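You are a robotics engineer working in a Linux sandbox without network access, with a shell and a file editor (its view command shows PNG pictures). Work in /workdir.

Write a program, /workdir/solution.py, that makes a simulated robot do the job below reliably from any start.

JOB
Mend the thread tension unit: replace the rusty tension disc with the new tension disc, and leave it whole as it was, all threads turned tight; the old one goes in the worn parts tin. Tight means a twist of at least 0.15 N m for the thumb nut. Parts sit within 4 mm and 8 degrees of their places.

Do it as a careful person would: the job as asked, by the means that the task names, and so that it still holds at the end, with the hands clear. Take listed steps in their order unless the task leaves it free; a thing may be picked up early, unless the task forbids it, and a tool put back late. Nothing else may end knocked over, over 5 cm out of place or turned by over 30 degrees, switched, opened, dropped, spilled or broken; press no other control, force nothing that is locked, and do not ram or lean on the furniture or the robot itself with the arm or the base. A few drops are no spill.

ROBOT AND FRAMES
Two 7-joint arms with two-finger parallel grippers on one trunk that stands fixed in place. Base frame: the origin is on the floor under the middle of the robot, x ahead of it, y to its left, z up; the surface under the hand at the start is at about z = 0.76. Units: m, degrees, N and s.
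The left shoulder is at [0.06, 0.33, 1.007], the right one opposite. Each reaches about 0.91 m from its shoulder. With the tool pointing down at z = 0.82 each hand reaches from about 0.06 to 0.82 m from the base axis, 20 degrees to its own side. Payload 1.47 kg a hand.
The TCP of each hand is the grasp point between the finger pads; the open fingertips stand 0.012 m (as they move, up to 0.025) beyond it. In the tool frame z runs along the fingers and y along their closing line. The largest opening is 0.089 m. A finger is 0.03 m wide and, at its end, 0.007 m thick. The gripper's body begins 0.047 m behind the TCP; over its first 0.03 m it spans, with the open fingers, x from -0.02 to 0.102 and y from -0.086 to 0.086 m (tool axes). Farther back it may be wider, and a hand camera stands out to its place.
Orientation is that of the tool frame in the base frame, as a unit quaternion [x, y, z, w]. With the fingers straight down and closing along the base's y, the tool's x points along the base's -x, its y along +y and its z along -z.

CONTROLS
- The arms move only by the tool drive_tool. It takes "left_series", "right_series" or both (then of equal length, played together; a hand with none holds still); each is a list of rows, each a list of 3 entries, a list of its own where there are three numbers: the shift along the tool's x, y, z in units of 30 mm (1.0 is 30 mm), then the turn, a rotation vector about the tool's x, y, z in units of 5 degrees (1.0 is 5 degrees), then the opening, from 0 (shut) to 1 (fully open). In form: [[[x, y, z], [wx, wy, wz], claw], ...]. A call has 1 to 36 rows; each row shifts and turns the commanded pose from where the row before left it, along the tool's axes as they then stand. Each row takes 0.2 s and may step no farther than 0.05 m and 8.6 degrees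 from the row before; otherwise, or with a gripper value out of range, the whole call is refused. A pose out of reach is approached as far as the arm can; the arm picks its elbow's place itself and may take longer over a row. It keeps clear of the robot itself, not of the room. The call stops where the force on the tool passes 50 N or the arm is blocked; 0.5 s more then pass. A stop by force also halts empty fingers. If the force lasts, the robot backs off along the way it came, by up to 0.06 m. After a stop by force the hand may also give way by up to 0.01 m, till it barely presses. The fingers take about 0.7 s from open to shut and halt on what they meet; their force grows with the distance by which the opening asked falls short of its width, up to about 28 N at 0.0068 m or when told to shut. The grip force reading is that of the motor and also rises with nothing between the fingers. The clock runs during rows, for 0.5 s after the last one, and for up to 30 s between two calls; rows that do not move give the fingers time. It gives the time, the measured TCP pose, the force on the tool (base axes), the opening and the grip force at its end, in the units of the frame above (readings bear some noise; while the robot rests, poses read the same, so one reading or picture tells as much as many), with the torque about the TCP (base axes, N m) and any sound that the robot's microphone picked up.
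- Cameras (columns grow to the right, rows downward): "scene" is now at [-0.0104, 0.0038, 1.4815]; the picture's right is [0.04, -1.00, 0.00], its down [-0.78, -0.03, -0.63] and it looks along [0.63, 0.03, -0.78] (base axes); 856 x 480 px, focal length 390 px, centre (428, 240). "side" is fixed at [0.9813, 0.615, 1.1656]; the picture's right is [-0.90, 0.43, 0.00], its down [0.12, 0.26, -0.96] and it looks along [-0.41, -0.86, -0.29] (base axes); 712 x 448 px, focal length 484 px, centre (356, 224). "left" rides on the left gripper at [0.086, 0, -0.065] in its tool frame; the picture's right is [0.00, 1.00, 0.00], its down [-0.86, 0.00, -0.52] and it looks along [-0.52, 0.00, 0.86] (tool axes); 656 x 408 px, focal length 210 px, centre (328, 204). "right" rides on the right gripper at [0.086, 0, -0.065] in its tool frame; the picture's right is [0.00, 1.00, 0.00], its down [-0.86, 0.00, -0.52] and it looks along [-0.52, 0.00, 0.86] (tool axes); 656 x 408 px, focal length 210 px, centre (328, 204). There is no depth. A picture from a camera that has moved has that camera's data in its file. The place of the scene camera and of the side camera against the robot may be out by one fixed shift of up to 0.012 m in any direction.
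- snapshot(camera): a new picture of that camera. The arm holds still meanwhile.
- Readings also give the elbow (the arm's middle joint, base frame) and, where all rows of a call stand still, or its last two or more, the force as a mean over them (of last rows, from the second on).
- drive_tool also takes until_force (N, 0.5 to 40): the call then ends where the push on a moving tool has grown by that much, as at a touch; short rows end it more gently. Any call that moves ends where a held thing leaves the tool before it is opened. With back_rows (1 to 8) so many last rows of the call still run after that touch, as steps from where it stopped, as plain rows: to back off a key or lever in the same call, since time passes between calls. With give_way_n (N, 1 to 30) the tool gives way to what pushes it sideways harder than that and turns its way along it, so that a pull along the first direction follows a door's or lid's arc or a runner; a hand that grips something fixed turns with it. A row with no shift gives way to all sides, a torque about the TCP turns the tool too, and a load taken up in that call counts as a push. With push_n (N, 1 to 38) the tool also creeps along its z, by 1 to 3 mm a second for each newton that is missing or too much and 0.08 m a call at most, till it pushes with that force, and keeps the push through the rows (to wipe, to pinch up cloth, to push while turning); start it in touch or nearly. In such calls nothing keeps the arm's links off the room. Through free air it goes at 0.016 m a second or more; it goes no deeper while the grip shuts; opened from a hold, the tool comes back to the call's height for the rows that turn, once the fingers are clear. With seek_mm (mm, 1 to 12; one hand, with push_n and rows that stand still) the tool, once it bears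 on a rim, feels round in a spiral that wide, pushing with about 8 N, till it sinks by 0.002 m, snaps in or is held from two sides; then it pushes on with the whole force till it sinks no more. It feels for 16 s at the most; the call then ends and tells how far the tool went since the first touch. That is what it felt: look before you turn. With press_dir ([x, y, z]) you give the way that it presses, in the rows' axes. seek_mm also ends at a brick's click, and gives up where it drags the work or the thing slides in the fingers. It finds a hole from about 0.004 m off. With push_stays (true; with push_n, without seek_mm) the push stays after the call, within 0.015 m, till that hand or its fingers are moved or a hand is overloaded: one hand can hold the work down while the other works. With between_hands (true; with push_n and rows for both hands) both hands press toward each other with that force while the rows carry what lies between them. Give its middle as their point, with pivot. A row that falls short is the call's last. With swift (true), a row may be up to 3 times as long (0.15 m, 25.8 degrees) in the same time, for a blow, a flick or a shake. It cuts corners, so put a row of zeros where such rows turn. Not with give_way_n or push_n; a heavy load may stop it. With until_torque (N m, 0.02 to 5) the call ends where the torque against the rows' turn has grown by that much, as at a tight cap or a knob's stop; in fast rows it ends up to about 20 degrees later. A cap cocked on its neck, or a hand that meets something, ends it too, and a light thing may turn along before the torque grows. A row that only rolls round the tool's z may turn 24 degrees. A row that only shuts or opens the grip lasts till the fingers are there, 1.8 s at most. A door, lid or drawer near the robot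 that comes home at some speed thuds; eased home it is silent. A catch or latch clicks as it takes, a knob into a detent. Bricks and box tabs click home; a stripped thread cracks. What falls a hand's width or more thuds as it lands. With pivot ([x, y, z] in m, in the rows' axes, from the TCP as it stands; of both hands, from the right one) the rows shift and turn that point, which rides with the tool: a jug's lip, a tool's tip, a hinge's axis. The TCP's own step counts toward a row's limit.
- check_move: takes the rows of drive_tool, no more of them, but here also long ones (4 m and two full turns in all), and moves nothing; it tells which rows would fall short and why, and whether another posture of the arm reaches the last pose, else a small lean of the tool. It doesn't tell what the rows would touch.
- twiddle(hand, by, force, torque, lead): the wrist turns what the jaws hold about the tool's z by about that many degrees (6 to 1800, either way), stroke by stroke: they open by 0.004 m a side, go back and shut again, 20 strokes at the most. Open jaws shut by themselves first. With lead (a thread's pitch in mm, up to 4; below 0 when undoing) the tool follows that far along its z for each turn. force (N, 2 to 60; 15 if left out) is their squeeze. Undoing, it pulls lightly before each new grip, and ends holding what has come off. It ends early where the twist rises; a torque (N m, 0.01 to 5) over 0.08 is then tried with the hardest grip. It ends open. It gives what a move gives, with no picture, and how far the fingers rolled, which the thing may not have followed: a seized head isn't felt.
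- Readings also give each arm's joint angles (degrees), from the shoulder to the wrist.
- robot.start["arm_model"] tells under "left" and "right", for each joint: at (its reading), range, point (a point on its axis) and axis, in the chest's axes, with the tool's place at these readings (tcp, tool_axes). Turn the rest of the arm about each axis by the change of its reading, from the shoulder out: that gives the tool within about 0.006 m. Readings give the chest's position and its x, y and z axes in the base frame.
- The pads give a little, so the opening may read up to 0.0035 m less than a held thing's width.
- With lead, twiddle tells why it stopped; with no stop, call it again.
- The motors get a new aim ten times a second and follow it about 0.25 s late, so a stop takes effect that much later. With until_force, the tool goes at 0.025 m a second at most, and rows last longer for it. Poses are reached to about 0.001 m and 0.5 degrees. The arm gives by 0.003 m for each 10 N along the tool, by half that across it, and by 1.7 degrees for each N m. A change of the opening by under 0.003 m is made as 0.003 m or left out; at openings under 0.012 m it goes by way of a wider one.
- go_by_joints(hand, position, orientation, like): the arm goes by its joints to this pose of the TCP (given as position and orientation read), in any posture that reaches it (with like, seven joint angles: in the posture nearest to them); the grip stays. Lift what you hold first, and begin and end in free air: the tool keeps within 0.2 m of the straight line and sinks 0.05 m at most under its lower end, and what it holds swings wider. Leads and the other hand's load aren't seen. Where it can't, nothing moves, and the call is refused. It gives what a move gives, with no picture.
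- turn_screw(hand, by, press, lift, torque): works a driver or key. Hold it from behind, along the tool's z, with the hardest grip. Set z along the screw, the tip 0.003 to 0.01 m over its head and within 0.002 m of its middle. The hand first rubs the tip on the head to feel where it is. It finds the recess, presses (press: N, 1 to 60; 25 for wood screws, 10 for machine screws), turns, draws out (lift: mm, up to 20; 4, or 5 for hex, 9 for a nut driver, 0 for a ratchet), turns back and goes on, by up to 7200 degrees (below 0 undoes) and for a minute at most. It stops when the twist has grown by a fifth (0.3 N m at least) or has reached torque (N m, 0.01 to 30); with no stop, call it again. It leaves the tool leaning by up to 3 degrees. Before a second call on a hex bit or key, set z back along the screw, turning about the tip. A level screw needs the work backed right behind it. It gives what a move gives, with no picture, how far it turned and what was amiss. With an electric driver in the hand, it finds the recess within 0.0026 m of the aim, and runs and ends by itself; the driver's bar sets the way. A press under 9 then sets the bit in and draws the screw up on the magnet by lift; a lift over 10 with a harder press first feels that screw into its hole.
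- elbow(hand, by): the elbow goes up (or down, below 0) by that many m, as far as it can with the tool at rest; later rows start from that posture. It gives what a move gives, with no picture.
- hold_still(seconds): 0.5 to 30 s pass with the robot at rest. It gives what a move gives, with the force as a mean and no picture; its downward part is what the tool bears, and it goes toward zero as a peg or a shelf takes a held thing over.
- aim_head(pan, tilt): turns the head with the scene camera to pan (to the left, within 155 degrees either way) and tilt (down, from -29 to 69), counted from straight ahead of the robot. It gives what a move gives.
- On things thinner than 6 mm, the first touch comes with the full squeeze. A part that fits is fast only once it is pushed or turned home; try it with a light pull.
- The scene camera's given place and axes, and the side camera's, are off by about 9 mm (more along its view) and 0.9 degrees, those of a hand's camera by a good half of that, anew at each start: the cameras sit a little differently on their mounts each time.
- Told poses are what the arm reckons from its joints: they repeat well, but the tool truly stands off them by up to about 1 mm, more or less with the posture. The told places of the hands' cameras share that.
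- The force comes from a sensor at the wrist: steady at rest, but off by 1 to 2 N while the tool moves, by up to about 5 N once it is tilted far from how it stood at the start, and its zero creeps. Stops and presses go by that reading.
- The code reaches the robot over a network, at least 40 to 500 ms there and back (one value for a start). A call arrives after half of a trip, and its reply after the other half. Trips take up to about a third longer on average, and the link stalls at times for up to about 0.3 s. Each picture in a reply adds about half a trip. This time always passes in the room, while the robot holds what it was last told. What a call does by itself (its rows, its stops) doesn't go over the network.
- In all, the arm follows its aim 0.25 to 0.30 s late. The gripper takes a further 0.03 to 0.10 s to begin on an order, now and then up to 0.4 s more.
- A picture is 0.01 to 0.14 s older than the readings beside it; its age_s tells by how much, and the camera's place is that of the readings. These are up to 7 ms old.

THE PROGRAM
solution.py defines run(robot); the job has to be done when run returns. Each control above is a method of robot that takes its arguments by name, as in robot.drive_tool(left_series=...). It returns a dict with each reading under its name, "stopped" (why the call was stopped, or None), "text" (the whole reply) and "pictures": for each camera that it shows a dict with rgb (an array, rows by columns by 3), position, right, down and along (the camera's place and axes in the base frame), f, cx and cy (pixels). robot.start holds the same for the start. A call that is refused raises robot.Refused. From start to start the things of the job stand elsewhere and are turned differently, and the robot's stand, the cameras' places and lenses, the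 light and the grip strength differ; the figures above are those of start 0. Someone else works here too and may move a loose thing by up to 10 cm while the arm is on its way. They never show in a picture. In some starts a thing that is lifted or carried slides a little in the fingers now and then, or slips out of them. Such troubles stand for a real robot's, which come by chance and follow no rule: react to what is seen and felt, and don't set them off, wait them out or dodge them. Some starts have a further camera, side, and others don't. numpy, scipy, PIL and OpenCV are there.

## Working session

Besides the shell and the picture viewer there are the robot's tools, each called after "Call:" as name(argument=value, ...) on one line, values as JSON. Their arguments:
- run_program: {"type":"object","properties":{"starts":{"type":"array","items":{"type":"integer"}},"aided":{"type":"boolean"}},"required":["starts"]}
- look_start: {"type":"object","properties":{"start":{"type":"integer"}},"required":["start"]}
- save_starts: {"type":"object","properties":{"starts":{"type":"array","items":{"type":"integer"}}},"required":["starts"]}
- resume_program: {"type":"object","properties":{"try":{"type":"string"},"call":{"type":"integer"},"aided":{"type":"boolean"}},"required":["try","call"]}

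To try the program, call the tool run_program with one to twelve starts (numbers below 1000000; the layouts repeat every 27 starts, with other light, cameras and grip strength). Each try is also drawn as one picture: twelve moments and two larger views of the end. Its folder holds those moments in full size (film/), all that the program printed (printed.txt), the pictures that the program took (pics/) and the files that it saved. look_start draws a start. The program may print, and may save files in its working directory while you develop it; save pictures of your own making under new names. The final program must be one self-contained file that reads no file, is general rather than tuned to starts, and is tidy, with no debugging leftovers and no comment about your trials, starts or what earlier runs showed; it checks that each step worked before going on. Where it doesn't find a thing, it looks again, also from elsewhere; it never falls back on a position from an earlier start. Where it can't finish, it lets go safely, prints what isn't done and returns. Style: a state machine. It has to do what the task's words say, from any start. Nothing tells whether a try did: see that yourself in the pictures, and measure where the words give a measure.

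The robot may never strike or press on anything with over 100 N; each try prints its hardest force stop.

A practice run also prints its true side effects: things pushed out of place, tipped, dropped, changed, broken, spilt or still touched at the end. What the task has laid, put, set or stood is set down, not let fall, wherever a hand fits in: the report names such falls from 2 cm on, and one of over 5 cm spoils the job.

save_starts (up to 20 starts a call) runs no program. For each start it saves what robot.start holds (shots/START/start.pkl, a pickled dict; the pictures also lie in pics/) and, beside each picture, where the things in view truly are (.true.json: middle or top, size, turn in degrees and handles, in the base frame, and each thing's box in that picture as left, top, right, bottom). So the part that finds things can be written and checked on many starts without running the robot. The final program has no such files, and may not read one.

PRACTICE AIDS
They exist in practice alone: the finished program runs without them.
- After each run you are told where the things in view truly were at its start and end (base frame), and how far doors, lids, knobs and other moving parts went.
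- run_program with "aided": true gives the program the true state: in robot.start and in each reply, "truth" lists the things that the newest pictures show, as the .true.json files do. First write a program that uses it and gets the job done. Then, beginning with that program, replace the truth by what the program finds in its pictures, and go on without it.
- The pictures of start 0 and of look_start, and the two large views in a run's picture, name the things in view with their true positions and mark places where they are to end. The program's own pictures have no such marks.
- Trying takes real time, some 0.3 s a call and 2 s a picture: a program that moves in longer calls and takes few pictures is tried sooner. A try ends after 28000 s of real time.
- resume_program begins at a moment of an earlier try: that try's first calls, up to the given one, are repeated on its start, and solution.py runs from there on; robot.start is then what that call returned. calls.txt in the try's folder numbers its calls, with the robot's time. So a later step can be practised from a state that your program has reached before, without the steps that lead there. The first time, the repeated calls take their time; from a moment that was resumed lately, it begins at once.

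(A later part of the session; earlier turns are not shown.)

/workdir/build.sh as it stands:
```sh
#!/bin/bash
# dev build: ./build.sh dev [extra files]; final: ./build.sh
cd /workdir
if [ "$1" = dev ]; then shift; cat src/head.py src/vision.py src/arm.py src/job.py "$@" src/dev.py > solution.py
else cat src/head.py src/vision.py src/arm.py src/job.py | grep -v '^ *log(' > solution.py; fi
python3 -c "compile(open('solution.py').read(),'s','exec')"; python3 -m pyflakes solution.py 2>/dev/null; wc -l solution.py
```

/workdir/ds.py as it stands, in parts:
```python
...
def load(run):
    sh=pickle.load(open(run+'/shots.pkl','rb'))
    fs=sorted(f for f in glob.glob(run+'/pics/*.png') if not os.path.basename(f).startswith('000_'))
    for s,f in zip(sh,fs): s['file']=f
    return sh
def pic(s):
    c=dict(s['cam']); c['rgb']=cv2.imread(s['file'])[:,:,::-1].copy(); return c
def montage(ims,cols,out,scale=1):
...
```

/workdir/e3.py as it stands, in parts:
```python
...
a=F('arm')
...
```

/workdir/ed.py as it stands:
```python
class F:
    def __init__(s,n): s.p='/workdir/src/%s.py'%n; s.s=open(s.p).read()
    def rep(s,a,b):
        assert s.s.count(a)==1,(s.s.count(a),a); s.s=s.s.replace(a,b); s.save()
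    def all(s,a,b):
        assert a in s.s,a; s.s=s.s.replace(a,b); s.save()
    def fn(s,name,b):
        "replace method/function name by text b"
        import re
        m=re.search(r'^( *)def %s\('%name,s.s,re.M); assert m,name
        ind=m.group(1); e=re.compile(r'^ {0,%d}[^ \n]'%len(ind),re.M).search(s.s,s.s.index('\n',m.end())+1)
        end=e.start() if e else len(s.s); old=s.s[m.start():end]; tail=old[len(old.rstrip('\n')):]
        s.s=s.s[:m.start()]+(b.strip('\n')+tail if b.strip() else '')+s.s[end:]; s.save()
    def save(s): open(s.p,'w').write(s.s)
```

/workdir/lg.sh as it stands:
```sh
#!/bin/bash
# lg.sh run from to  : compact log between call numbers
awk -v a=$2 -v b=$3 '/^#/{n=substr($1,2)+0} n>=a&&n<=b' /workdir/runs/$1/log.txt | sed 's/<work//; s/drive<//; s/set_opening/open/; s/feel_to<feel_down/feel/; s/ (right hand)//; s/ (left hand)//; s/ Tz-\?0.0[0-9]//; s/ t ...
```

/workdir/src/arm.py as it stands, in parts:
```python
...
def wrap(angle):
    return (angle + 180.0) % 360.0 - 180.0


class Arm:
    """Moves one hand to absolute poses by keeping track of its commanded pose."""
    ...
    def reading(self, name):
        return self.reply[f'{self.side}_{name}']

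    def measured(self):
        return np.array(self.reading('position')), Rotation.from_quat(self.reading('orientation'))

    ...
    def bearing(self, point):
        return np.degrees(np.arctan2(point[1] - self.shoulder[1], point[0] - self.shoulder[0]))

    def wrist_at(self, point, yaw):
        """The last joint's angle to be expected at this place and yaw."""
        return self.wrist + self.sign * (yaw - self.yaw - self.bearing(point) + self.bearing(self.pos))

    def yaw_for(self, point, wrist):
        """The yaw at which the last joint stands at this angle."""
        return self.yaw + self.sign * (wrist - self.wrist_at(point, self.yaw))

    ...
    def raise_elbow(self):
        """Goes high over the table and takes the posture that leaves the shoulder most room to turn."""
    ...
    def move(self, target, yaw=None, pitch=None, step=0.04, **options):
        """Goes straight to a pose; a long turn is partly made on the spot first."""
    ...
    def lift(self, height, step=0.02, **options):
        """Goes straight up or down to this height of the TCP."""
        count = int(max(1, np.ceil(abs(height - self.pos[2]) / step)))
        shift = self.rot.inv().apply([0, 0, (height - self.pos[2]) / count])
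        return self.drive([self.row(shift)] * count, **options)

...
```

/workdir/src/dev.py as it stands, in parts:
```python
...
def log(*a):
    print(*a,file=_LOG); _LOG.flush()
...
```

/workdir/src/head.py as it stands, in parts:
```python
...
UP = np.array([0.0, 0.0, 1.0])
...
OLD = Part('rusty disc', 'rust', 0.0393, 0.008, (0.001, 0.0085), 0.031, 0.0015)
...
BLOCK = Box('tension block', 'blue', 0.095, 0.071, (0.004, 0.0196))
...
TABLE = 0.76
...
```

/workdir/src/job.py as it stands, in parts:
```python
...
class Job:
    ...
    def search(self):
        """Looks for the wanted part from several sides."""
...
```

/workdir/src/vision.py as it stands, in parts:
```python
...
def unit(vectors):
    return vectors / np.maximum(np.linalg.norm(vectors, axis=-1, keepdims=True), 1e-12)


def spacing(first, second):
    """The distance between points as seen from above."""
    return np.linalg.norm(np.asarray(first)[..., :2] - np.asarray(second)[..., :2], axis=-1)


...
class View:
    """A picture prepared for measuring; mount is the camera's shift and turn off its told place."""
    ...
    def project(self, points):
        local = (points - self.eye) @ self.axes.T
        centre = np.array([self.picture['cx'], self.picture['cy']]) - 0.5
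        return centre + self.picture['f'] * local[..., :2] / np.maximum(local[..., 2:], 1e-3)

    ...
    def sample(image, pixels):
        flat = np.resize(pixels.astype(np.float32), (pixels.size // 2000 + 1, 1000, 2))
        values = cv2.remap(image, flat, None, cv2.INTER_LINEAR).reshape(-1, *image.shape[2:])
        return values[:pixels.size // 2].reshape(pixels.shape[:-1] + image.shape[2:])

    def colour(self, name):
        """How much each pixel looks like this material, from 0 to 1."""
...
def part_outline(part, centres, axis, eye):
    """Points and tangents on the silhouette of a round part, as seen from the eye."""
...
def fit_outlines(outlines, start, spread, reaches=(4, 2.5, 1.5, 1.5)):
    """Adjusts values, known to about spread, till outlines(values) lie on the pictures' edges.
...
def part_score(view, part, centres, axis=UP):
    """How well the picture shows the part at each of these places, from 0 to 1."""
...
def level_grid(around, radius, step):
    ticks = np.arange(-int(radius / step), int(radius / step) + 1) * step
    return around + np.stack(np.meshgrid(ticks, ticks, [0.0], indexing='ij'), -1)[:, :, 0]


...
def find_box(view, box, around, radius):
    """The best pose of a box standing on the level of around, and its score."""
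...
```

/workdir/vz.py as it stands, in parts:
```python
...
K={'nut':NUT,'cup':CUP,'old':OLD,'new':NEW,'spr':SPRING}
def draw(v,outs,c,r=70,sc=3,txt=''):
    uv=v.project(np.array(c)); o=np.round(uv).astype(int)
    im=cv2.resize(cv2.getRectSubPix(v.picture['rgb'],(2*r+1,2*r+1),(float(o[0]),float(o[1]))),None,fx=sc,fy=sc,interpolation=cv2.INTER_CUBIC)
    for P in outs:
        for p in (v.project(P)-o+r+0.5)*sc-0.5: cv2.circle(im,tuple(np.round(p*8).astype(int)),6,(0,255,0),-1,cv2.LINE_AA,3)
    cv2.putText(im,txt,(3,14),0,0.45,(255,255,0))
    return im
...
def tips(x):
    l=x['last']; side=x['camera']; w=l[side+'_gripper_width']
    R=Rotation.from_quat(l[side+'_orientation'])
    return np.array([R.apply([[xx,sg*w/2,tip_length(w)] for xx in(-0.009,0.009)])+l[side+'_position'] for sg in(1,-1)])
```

```bash
cd /workdir; cat ds.py; cat > t_shed.py <<'EOF'
exec(open('/workdir/vz.py').read())
import glob
ims=[]
for r in sorted(glob.glob('runs/01[6789]_start*')):
    sh=[x for x in load(r) if 'shed' in x['tag']]
    if not sh: continue
    pick=[sh[0],sh[-1]] if len(sh)<20 else [sh[0],sh[5]]
    out=[]
    for x in pick:
        v=View(pic(x),fingertips=tips(x)); T=x['truth']
        c=np.array(T['blk']['centre']); c[2]=0.76
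        c,_=find_box(v,BLOCK,c,0.05); c=c[:3]
        toward=unit((v.eye-c)*[1,1,0]); sp=Rotation.from_euler('z',np.linspace(-35,35,9)[:,None],degrees=True).apply(toward)
        rim=c+[0,0,OLD.seat+0.003]+OLD.diameter/2*sp
        px=v.project(rim); h=-np.diff(v.sample(v.tone,px),axis=1).mean(0)
        out.append('z%d %.2f h%.2f,%.2f s%.2f'%(T['old']['centre'][2]*1000,v.sample(v.colour('rust'),px).mean(),*h,v.sample(v.shade,px).mean()))
        if r[5:] in('019_start0','019_start1','018_start23'): ims.append(draw(v,[rim],c+[0,0,0.04],45,3,r[5:]))
    print(r[5:],out)
montage(ims,6,'/workdir/pics/a.png')
EOF
python3 t_shed.py
```

```text
import pickle,glob,os,numpy as np,cv2
def load(run):
    sh=pickle.load(open(run+'/shots.pkl','rb'))
    fs=sorted(f for f in glob.glob(run+'/pics/*.png') if not os.path.basename(f).startswith('000_'))
    for s,f in zip(sh,fs): s['file']=f
    return sh
def pic(s):
    c=dict(s['cam']); c['rgb']=cv2.imread(s['file'])[:,:,::-1].copy(); return c
def montage(ims,cols,out,scale=1):
    h=max(i.shape[0] for i in ims); w=max(i.shape[1] for i in ims)
    rows=(len(ims)+cols-1)//cols; M=np.zeros((rows*h,cols*w,3),'u1')
    for k,i in enumerate(ims):
        if i.ndim==2: i=np.dstack([i]*3)
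        M[k//cols*h:k//cols*h+i.shape[0],k%cols*w:k%cols*w+i.shape[1]]=i
    if scale!=1: M=cv2.resize(M,None,fx=scale,fy=scale,interpolation=cv2.INTER_CUBIC if scale>1 else cv2.INTER_AREA)
    cv2.imwrite(out,M[:,:,::-1])
016_start10 ['z805 0.00 h-0.16,-0.13 s-1.35', 'z795 0.86 h0.50,0.35 s-1.47']
016_start12 ['z804 0.00 h-0.14,-0.09 s-1.02', 'z795 0.00 h-0.14,-0.08 s-1.03']
017_start13 ['z805 0.00 h-0.16,-0.17 s-1.56', 'z795 0.94 h0.50,0.36 s-1.30']
017_start15 ['z804 0.00 h-0.14,-0.12 s-1.46', 'z795 0.73 h0.47,0.33 s-1.60']
017_start16 ['z805 0.00 h-0.15,-0.13 s-1.17', 'z795 0.04 h0.28,0.11 s-1.39']
017_start17 ['z805 0.00 h-0.16,-0.13 s-1.51', 'z795 0.41 h0.40,0.22 s-1.57']
017_start18 ['z795 0.02 h0.04,-0.02 s-1.84', 'z795 0.00 h0.02,-0.04 s-1.81']
017_start19 ['z805 0.00 h-0.16,-0.13 s-0.90', 'z795 0.00 h-0.16,-0.13 s-0.92']
017_start20 ['z805 0.00 h-0.14,-0.11 s-1.35', 'z795 0.00 h-0.11,-0.08 s-1.70']
017_start21 ['z795 0.50 h0.44,0.22 s-1.41', 'z795 0.50 h0.44,0.22 s-1.41']
017_start22 ['z805 0.00 h-0.17,-0.15 s-1.00', 'z795 0.00 h-0.18,-0.15 s-1.00']
017_start23 ['z805 0.00 h-0.16,-0.15 s-1.14', 'z795 0.00 h-0.17,-0.15 s-1.26']
017_start24 ['z795 0.00 h-0.14,-0.10 s-0.98', 'z795 0.00 h-0.14,-0.10 s-0.98']
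017_start25 ['z804 0.00 h-0.17,-0.14 s-1.26', 'z795 0.32 h0.30,0.14 s-1.27']
018_start14 ['z795 0.00 h-0.18,-0.15 s-0.92', 'z795 0.00 h-0.18,-0.15 s-0.92']
018_start15 ['z805 0.00 h-0.16,-0.11 s-1.11', 'z795 0.00 h-0.14,-0.11 s-1.15']
018_start17 ['z795 0.67 h0.44,0.28 s-1.57', 'z795 0.67 h0.44,0.28 s-1.57']
018_start21 ['z795 0.28 h0.41,0.18 s-1.39', 'z795 0.28 h0.41,0.18 s-1.39']
018_start23 ['z795 0.00 h-0.16,-0.16 s-1.31', 'z795 0.00 h-0.16,-0.16 s-1.31']
018_start26 ['z804 0.00 h-0.10,-0.12 s-1.47', 'z795 0.77 h0.45,0.32 s-1.20']
019_start0 ['z805 0.00 h-0.18,-0.16 s-0.97', 'z795 0.00 h-0.15,-0.14 s-1.29']
019_start1 ['z805 0.00 h-0.14,-0.13 s-1.21', 'z795 0.57 h0.42,0.22 s-1.18']
019_start16 ['z795 0.24 h0.33,0.16 s-1.28', 'z795 0.24 h0.33,0.16 s-1.28']
019_start2 ['z795 0.00 h0.00,-0.08 s-1.19', 'z795 0.00 h0.01,-0.08 s-1.23']
019_start26 ['z805 0.00 h-0.18,-0.15 s-1.01', 'z795 0.00 h0.02,-0.06 s-1.28']
019_start4 ['z795 0.88 h0.53,0.43 s-1.57', 'z795 0.88 h0.53,0.43 s-1.57']
```

View /workdir/pics/a.png

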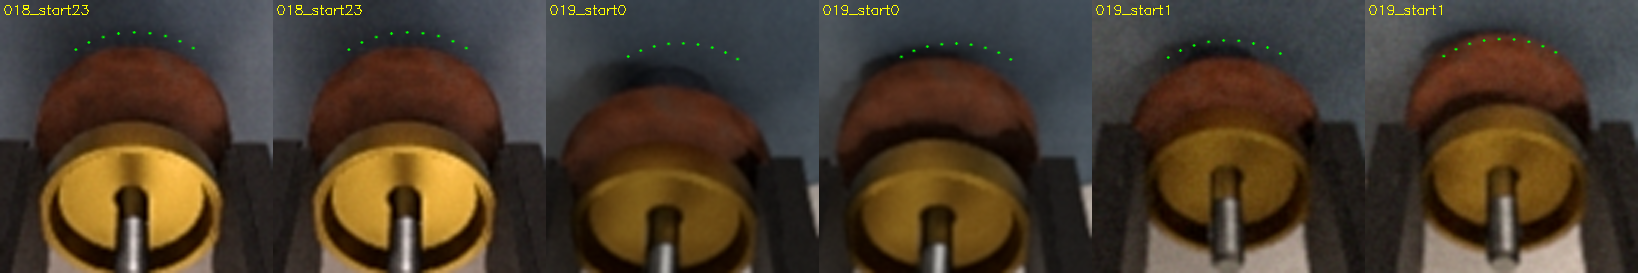

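```bash
cd /workdir; sed -i "s/_dropping<//; " lg.sh; sed -i "s/| sed 's\/<work\/\/;/| sed 's\/_dropping<\/\/; s\/<work\/\/;/" lg.sh; cat > drops.py <<'EOF'
import re,sys
for d in sys.argv[1:]:
    L=open(d+'/log.txt').read().replace('_dropping<','').split('\n'); blk=(0,0)
    for i,l in enumerate(L):
        m=re.search(r'blk\[(-?\d+), (-?\d+)',l)
        if m: blk=(int(m.group(1)),int(m.group(2)))
        if 'INJECT' in l or 'left the tool' in l and 'INJECT' not in ''.join(L[i-3:i]):
            st={}; pos=[0,0,0]; tag=''
            for x in L[i:i+7]:
                mm=re.match(r'#(\d+) \d+s (\S+) [lr] \[([^\]]*)\]',x)
                if mm and not tag: pos=[round(float(v)) for v in mm.group(3).split(',')]; tag=mm.group(1)+' '+'<'.join(mm.group(2).split('<')[1:])
                for k,a,b,c,y,t in re.findall(r'(\w{3})\[(-?\d+), (-?\d+), (-?\d+)\] y(-?\d+) t(\d+)',x):
                    if k not in('blk','tin'): st[k]=(int(a),int(b),int(c),int(t))
            name=l.split()[1] if 'INJECT' in l else 'REAL'
            key={'thumb':['nut'],'spring':['spr'],'pressure':['cup'],'new':['old','new']}.get(name,list(st))
            print(d[9:],name,tag,'tcp-blk',(pos[0]-blk[0],pos[1]-blk[1],pos[2]),[(k,v[0]-blk[0],v[1]-blk[1],v[2],'t%d'%v[3]) for k,v in st.items() if k in key])
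EOF
python3 drops.py runs/019_*
```

```text
start0 REAL 189 move<go<travel tcp-blk (0, -148, 874) [('cup', 40, -27, 776, 't91'), ('nut', -33, -117, 767, 't0')]
start1 thumb 53 move<go<travel tcp-blk (564, -73, 874) [('nut', 644, -74, 836, 't0')]
start1 pressure 151 lift<rise<lift_clear tcp-blk (-1, 1, 864) [('cup', 0, 0, 803, 't0')]
start1 new 183 move<go<travel tcp-blk (-107, 108, 873) [('old', -68, 78, 764, 't0')]
start1 new 196 lift<rise<lift_clear tcp-blk (-67, 79, 839) []
start16 thumb 55 move<go<set_down tcp-blk (-107, -42, 817) [('nut', -108, -43, 767, 't0')]
start16 spring 80 lift<rise<lift_clear tcp-blk (0, 0, 849) []
start16 spring 100 feel_to<feel_down<set_down tcp-blk (-110, 39, 804) [('spr', -112, 40, 770, 't0')]
start16 spring 103 lift<rise<recover tcp-blk (-111, 39, 872) [('spr', -112, 40, 770, 't0')]
start16 pressure 129 move<go<travel tcp-blk (-52, 74, 873) [('cup', -21, 37, 784, 't0')]
start2 spring 69 feel_to<feel_down<set_down tcp-blk (-107, -14, 804) [('spr', -106, -13, 770, 't0')]
start2 REAL 126 lift<rise<lift_clear tcp-blk (-112, -90, 862) [('new', -107, -82, 764, 't0')]
start2 pressure 158 feel_to<feel_down<thread_on tcp-blk (3, -1, 850) [('cup', 67, -46, 764, 't0')]
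start2 pressure 202 move<go<travel tcp-blk (-71, -174, 873) [('cup', -73, -172, 764, 't0')]
start2 spring 233 move<go<travel tcp-blk (2, -2, 874) [('spr', -81, 9, 767, 't90')]
start2 REAL 275 thread_on<fit<work tcp-blk (8, 5, 858) [('spr', 12, 3, 814, 't90')]
start26 thumb 56 feel_to<feel_down<set_down tcp-blk (-32, -117, 787) [('nut', -32, -117, 767, 't0')]
start26 new 95 move<go<travel tcp-blk (-23, 57, 872) [('old', -15, 38, 784, 't0')]
start4 pressure 83 move<go<set_down tcp-blk (-160, -79, 818) [('cup', -162, -76, 764, 't0')]
start4 pressure 138 lift<rise<lift_clear tcp-blk (-160, -81, 873) [('cup', -158, -81, 764, 't0')]
start4 pressure 151 lift<rise<lift_clear tcp-blk (-158, -82, 838) [('cup', -159, -81, 764, 't0')]
start6 thumb 53 move<go<travel tcp-blk (-28, -25, 872) [('nut', 0, 0, 836, 't0')]
start6 spring 84 move<go<set_down tcp-blk (-48, 111, 822) [('spr', -42, 61, 767, 't90')]
start8 thumb 55 move<go<set_down tcp-blk (602, 2, 817) [('nut', 967, -827, 13, 't90')]
```

```bash
cd /workdir; cat > t_ly.py <<'EOF'
exec(open('/workdir/vz.py').read())
ims=[]
for r,k,after,n in (('019_start0','cup',190,5),('019_start6','spr',84,4),('019_start16','cup',129,2),('019_start26','old',95,1),('019_start2','spr',233,2)):
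    sh=[x for x in load('runs/'+r) if x['n']>after and k in x['seen']]
    sh=sorted(sh[:12],key=lambda x:np.linalg.norm(np.array(x['cam']['position'])-x['truth'][k]['centre']))[:n] if n<4 else sh[:n]
    for x in sh:
        v=View(pic(x)); ims.append(draw(v,[],x['truth'][k]['centre'],30,3,'%s %d'%(k,x['n'])))
    print(r,sh[0]['truth'][k])
montage(ims,7,'/workdir/pics/a.png')
EOF
python3 t_ly.py; grep "  part" runs/019_start2/log.txt | grep spring | cut -c1-200
```

```text
019_start0 {'name': 'brass pressure disc', 'centre': [0.626, -0.135, 0.776], 'size': [0.032, 0.032, 0.008], 'yaw': -85.0, 'tilt': 91, 'foot_top_z': [0.755, 0.797]}
019_start6 {'name': 'tension spring', 'centre': [0.66, -0.219, 0.767], 'size': [0.014, 0.014, 0.021], 'yaw': 96.0, 'tilt': 90, 'foot_top_z': [0.758, 0.776]}
019_start16 {'name': 'brass pressure disc', 'centre': [0.709, -0.128, 0.784], 'size': [0.032, 0.032, 0.008], 'yaw': -69.0, 'tilt': 0, 'foot_top_z': [0.78, 0.788]}
019_start26 {'name': 'rusty tension disc', 'centre': [0.639, -0.045, 0.784], 'size': [0.04, 0.04, 0.008], 'yaw': -120.0, 'tilt': 0, 'foot_top_z': [0.78, 0.788]}
019_start2 {'name': 'tension spring', 'centre': [0.718, -0.126, 0.849], 'size': [0.014, 0.014, 0.021], 'yaw': -132.0, 'tilt': 90, 'foot_top_z': [0.843, 0.856]}
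   part spring [(array([ 0.6068, -0.1357,  0.7706]), 0.7524187306895382), (array([ 0.6024, -0.143 ,  0.7706]), 0.42486929944042723), (array([ 0.702 , -0.1743,  0.7706]), 0.404880662881445)]
   part spring [(array([ 0.6073, -0.1363,  0.7706]), 0.7651934301993395), (array([ 0.6037, -0.135 ,  0.7706]), 0.5578667755657516)]
   part spring [(array([ 0.6071, -0.1362,  0.7706]), 0.7528468059372029)]
   part spring [(array([ 0.6054, -0.1374,  0.7706]), 0.9327422360825441), (array([ 0.6015, -0.1306,  0.7706]), 0.4408453164735137)]
   part spring [(array([ 0.6284, -0.1112,  0.7706]), 0.5038181590446857), (array([ 0.6382, -0.1184,  0.7706]), 0.4903646875995657), (array([0.7405, 0.0712, 0.7706]), 0.43339346035936255)]
   part spring [(array([ 0.6301, -0.112 ,  0.7706]), 0.6218596670922661), (array([ 0.6253, -0.1079,  0.7706]), 0.5575899060264081)]
   part spring [(array([ 0.629 , -0.1112,  0.7706]), 0.6566974722882671), (array([ 0.6327, -0.1138,  0.7706]), 0.630104396253147), (array([ 0.6236, -0.1061,  0.7706]), 0.4907037301852605)]
```

View /workdir/pics/a.png

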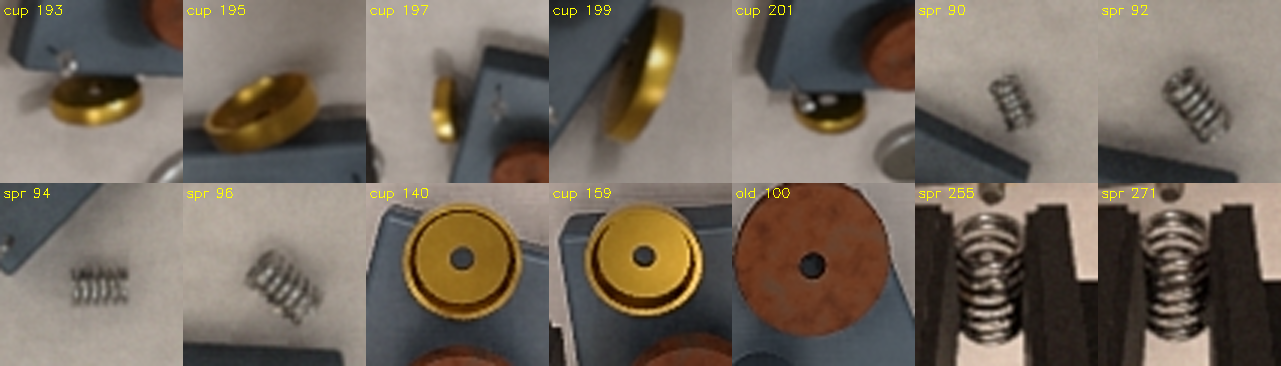

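```bash
cd /workdir; cat > e4.py <<'EOF'
from ed import F
v=F('vision')
v.rep('''def calibrate(views''','''def joint_score(views, part, centres, axis):
    """How well three pictures show the part; the worst counts least, as it may be hidden there."""
    return [0.2, 0.4, 0.4] @ np.sort([part_score(view, part, centres, axis) for view in views], axis=0)


def rest_height(part, axis):
    """How high the middle of a part is over what it rests on."""
    return part.diameter / 2 * np.hypot(*axis[:2]) + part.height / 2 * abs(axis[2])


def fit_pose(views, part, centre, axis):
    """The score, middle and axis of a part close to this pose."""
    def pose(values):
        return values[:3], Rotation.from_rotvec(values[3:]).apply(axis)

    values = fit_outlines(lambda trial: [(view, *part_outline(part, *pose(trial), view.eye)) for view in views],
                          [*centre, 0, 0, 0], [0.003] * 3 + [0.3] * 3, (4, 3, 2, 1.5))
    return joint_score(views, part, *pose(values)), *pose(values)


def locate_part(views, part, floor):
    """The score, middle and axis of a part that stands, lies or leans on one of the floor's points."""
    size = int(0.5 * part.diameter * views[0].picture['f'] / (views[0].eye[2] - TABLE)) | 1
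    colours = [cv2.blur(view.colour(part.colour), (size, size)) for view in views]
    guesses = []
    for axis in AXES:
        centres = floor + rest_height(part, axis) * UP
        match = np.sort([view.sample(colour, view.project(centres)) for view, colour in zip(views, colours)], axis=0)
        centres = centres[match[1] > max(0.35, np.sort(match[1])[-2000:][0])]
        if len(centres):
            scores = joint_score(views, part, centres, axis)
            guesses.append((scores.max(), centres[scores.argmax()], axis))
    guesses.sort(key=lambda guess: -guess[0])
    return max([fit_pose(views, part, *guess[1:]) for guess in guesses[:6]],
               key=lambda fitted: fitted[0], default=(0.0, None, None))


def calibrate(views''')
v.rep('''np.sin(np.arange(6) * np.pi / 3)])
''','''np.sin(np.arange(6) * np.pi / 3)])
AXES = [Rotation.from_euler('yz', [tilt, turn], degrees=True).apply(UP)
        for tilt, span, step in ((0, 1, 1), (30, 360, 60), (60, 360, 36), (90, 180, 30), (180, 1, 1))
        for turn in range(0, span, step)]
''')
EOF
python3 e4.py; cat >> vz.py <<'EOF'

import pickle as _p,os
def mount_of(r):
    f=r+'/mount.pkl'
    if not os.path.exists(f):
        sh=[x for x in load(r) if 'look<measure' in x['tag']][-5:]
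        vs=[View(pic(x),fingertips=tips(x)) for x in sh]; c=np.r_[sh[-1]['truth']['blk']['centre'][:2],TABLE]
        _p.dump(calibrate(vs,[find_box(v,BLOCK,c,0.1)[0] for v in vs],TABLE)[1],open(f,'wb'))
    return _p.load(open(f,'rb'))
def cview(r,x): return View(pic(x),mount_of(r),tips(x))
def box_gap(box,pose,points):
    local=np.abs((points-pose[:3])@Rotation.from_rotvec(pose[3]*UP).as_matrix())
    return np.maximum(local[...,0]-box.length/2,local[...,1]-box.width/2)
EOF
cat > t_loc.py <<'EOF'
exec(open('/workdir/vz.py').read())
import glob
for r in sorted(glob.glob('runs/019_start*')):
    sh=[x for x in load(r) if 'views_round<search<' in x['tag']]
    for i in range(len(sh)-2):
        S=sh[i:i+3]; P=np.array([x['last'][x['camera']+'_position'] for x in S])
        if np.ptp(P,axis=0).max()>0.005: continue
        vs=[cview(r,x) for x in S]; T=S[-1]['truth']
        b=find_box(vs[0],BLOCK,np.r_[T['blk']['centre'][:2],TABLE],0.05)[0]
        for k,part in K.items():
            c=np.array(T[k]['centre'])
            if spacing(c,b)<0.01: c=None
            g=level_grid(np.r_[P[0,:2],TABLE],0.18,0.002).reshape(-1,3); g[box_gap(BLOCK,b,g)<0,2]+=0.02
            ok=spacing(g,b)>0.018
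            for kk in K:
                if kk!=k: ok&=spacing(g,T[kk]['centre'])>K[kk].diameter/2
            t=time.time(); s,p,a=locate_part(vs,part,g[ok]); t=time.time()-t
            near=c is not None and spacing(c,P[0])<0.18
            print(r[9:],S[0]['n'],k,'%.1fs %.2f'%(t,s),'' if p is None else 'tilt %d'%np.degrees(np.arccos(a[2])),('TRUE t%d z%d d%d err'%(T[k]['tilt'],c[2]*1000,1000*spacing(c,P[0])),None if p is None else ((p-c)*1000).round(1)) if near else '')
EOF
python3 t_loc.py
```

```text
start0 193 nut 1.6s 0.86 tilt 28 ('TRUE t0 z767 d46 err', array([0.1, 2. , 1.7]))
start0 193 cup 0.8s 0.68 tilt 91 ('TRUE t91 z776 d128 err', array([2.8, 0.9, 0.2]))
start0 193 old 0.7s 0.51 tilt 60 
start0 193 new 4.2s 0.59 tilt 82 
start0 193 spr 2.9s 0.71 tilt 24 ('TRUE t0 z770 d53 err', array([ 0.2, -2.7, -6.3]))
start16 134 nut 3.6s 0.89 tilt 178 ('TRUE t0 z767 d130 err', array([-0.4,  0.2,  5.7]))
start16 134 cup 0.8s 0.66 tilt 6 ('TRUE t0 z784 d49 err', array([-0.5, -0.7,  0.2]))
start16 134 old 0.6s 0.30 tilt 86 
start16 134 new 3.4s 0.49 tilt 74 
start16 134 spr 4.2s 0.64 tilt 53 
start26 107 nut 2.0s 0.27 tilt 91 ('TRUE t0 z767 d173 err', array([-53.7, 217.3,   3.4]))
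start26 107 cup 0.1s 0.00  
start26 107 old 1.0s 0.79 tilt 1 ('TRUE t0 z784 d20 err', array([ 0. , -0.3, -0.5]))
start26 107 new 3.6s 0.88 tilt 25 ('TRUE t0 z764 d87 err', array([-0.2,  0.1, -1.1]))
start26 107 spr 4.0s 0.49 tilt 123 Traceback (most recent call last):
  File "/workdir/t_loc.py", line 12, in <module>
    if spacing(c,b)<0.01: c=None
       ~~~~~~~^^^^^
  File "<string>", line 90, in spacing
IndexError: too many indices for array: array is 0-dimensional, but 1 were indexed
```

```bash
cd /workdir; cat > src/x_tip.py <<'EOF'

def run(robot):
    a=Arm(robot,'right'); a.opening=0.02
    J=lambda: np.round(a.reading('joint angles')).astype(int).tolist()
    a.move([0.36,-0.46,1.08],-45,0); a.raise_elbow(); log('ready',J())
    for p in ([0.5,-0.3],[0.68,-0.33]):
        for rel in (-180,-140,-100,-220,-260):
            P=np.r_[p,0.9]
            y=a.yaw_for(P,wrap(a.wrist_at(P,a.bearing(P)+rel)))
            a.move(P,y,0); j0=J(); t=a.reply['time_s']
            s=a.move(P,y,-65); j1=J(); e=np.linalg.norm(a.measured()[0]-P); pt=a.pitch
            a.lift(0.85); j2=J(); el=a.reading('elbow'); a.lift(0.9)
            a.move(P,None,0)
            log('RES',p,rel,j0,j1,j2,'back',J(),'%.3f %.0f'%(e,pt),s,'elb z',el[2],'%.0fs'%(a.reply['time_s']-t),'yaw',round(y),round(a.yaw))
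EOF
./build.sh dev src/x_tip.py
```

```text
1352 solution.py
```

Call:
run_program(starts=[0], aided=true)

```text
start 0: the program ran to its end; ended at 126 s after 54 calls; force stops 0; side effects: none; picture: runs/020_start0/film.png
truly, at the start (base frame, m): tension block middle [0.588, -0.108, 0.796], turned -106.0 degrees; new tension disc middle [0.687, -0.087, 0.764], turned -167.0 degrees; brass pressure disc middle [0.588, -0.108, 0.803], turned -106.0 degrees; tension spring middle [0.588, -0.108, 0.812], turned -106.0 degrees; thumb nut middle [0.588, -0.108, 0.83], turned -106.0 degrees; rusty tension disc middle [0.588, -0.108, 0.795], turned -106.0 degrees; worn parts tin top [0.524, 0.05, 0.764], turned -59.0 degrees; worn parts tin middle [0.524, 0.05, 0.771], turned -59.0 degrees; felt offcut middle [0.638, 0.09, 0.765], turned -20.0 degrees; scrap tray middle [0.65, 0.09, 0.775], turned -90.0 degrees; felt offcut middle [0.665, 0.124, 0.765], turned -90.0 degrees; felt offcut middle [0.662, 0.056, 0.765], turned 50.0 degrees; reverse button middle [0.85, 0.017, 0.978], slid to -0.0 (shut 0.0, open 0.003); start stop button middle [0.85, 0.017, 0.942], slid to -0.0 (shut 0.0, open 0.003); stitch length dial middle [0.844, -0.249, 0.978], turned to -20.0 degrees (shut -60.0, open 60.0); bobbin cover middle [0.823, 0.01, 0.829], slid to 0.0 (shut 0.0, open 0.034)
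truly, at the end (base frame, m): tension block middle [0.588, -0.108, 0.796], turned -106.0 degrees; new tension disc middle [0.687, -0.087, 0.764], turned -167.0 degrees; brass pressure disc middle [0.588, -0.108, 0.803], turned -106.0 degrees; tension spring middle [0.588, -0.108, 0.812], turned -106.0 degrees; thumb nut middle [0.588, -0.108, 0.83], turned -106.0 degrees; rusty tension disc middle [0.588, -0.108, 0.795], turned -106.0 degrees; worn parts tin top [0.524, 0.05, 0.764], turned -59.0 degrees; stitch pattern dial middle [0.844, -0.249, 0.895], turned to -60.0 degrees (shut -60.0, open 60.0); felt patch middle [0.77, -0.415, 0.761], turned -85.0 degrees; power switch middle [0.805, -0.239, 0.796], slid to 0.0 (shut 0.0, open 0.022); stitch length dial middle [0.844, -0.249, 0.978], turned to -20.0 degrees (shut -60.0, open 60.0); lint roller middle [0.819, -0.504, 0.785], turned 1.0 degrees; handwheel middle [0.905, -0.319, 0.975], turned to -0.0 degrees (shut 0.0, open 360.0); felt patch middle [0.888, -0.42, 0.761], turned -91.0 degrees; bobbin winder shaft middle [0.895, -0.26, 1.039], turned to 0.0 degrees (shut 0.0, open 360.0); worn parts tin middle [0.524, 0.05, 0.771], turned -59.0 degrees
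truly, parts that move: reverse button slides from 0 (shut) to 3 (open) mm: -0 at the start, -0 to -0 on the way, -0 at the end; start stop button slides from 0 (shut) to 3 (open) mm: -0 at the start, -0 to -0 on the way, -0 at the end; stitch length dial turns from -60 (shut) to 60 (open) degrees: -20 at the start, -20 to -20 on the way, -20 at the end; bobbin cover slides from 0 (shut) to 34 (open) mm: 0 at the start, 0 to 0 on the way, 0 at the end; speed slider slides from 0 (shut) to 40 (open) mm: 0 at the start, 0 to 0 on the way, 0 at the end; bobbin winder shaft turns from 0 (shut) to 360 (open) degrees: 0 at the start, 0 to 0 on the way, 0 at the end; stitch pattern dial turns from -60 (shut) to 60 (open) degrees: -60 at the start, -60 to -60 on the way, -60 at the end; bobbin winder lever slides from 0 (shut) to 20 (open) mm: -0 at the start, -0 to -0 on the way, -0 at the end
```

```bash
cd /workdir; grep "^RES\|^ready" runs/020_start0/log.txt | tr -d ','; grep -c "out of reach" runs/020_start0/log.txt
```

```text
ready [-6 2 6 96 0 81 -158]
RES [0.5 -0.3] -180 [-2 -1 6 130 0 51 0] [10 13 -6 169 0 -66 1] [11 29 -7 164 0 -78 4] back [-7 -1 11 129 0 51 0] 0.001 -65 None elb z 1.237 9s yaw -176 -176
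RES [0.5 -0.3] -140 [-6 -1 10 129 0 51 -40] [-2 -6 -14 152 101 52 -144] [-2 4 -14 151 107 56 -154] back [-6 -1 10 129 0 51 -40] 0.001 -65 None elb z 1.295 10s yaw -136 -136
RES [0.5 -0.3] -100 [-5 -1 9 129 0 51 -80] [-21 16 -2 125 61 82 -142] [-21 23 -2 124 63 78 -148] back [-5 -1 9 129 0 51 -80] 0.001 -65 None elb z 1.2568 9s yaw -96 -96
RES [0.5 -0.3] -220 [-5 0 8 129 0 51 40] [-18 -7 41 152 -100 48 144] [-17 6 41 151 -107 58 153] back [-7 -1 11 129 1 51 39] 0.000 -65 None elb z 1.295 10s yaw -216 -216
RES [0.5 -0.3] -260 [-7 -1 11 130 0 51 80] [12 17 21 125 -64 86 144] [11 24 22 124 -68 84 150] back [-8 -1 12 129 0 51 80] 0.000 -65 None elb z 1.2549 10s yaw -256 -256
RES [0.68 -0.33] -180 [-9 33 12 83 -7 65 4] [15 30 -18 133 -6 -48 12] [14 39 -17 131 -4 -54 13] back [-13 33 18 84 -10 64 6] 0.001 -65 None elb z 1.2019 10s yaw -180 -180
RES [0.68 -0.33] -140 [-20 35 26 83 -16 66 -31] [-76 63 77 125 19 -2 -91] [-74 70 73 124 15 -5 -95] back [-18 35 25 83 -15 66 -31] 0.001 -65 None elb z 1.091 9s yaw -140 -140
RES [0.68 -0.33] -100 [-22 37 31 82 -20 67 -69] [-58 59 57 88 21 61 -108] [-56 64 55 87 20 59 -111] back [-23 36 31 83 -19 66 -69] 0.000 -65 None elb z 1.1102 10s yaw -100 -100
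RES [0.68 -0.33] -220 [-6 33 8 83 -5 64 43] [26 22 -17 117 -99 41 136] [26 29 -16 116 -103 42 144] back [-7 33 9 83 -5 64 43] 0.001 -65 None elb z 1.2383 9s yaw -220 -220
RES [0.68 -0.33] -260 [-1 33 2 83 -1 64 81] [34 44 -20 85 -53 75 123] [33 49 -19 84 -53 72 127] back [0 32 0 83 0 64 80] 0.000 -65 None elb z 1.1609 10s yaw -260 -260
0
```

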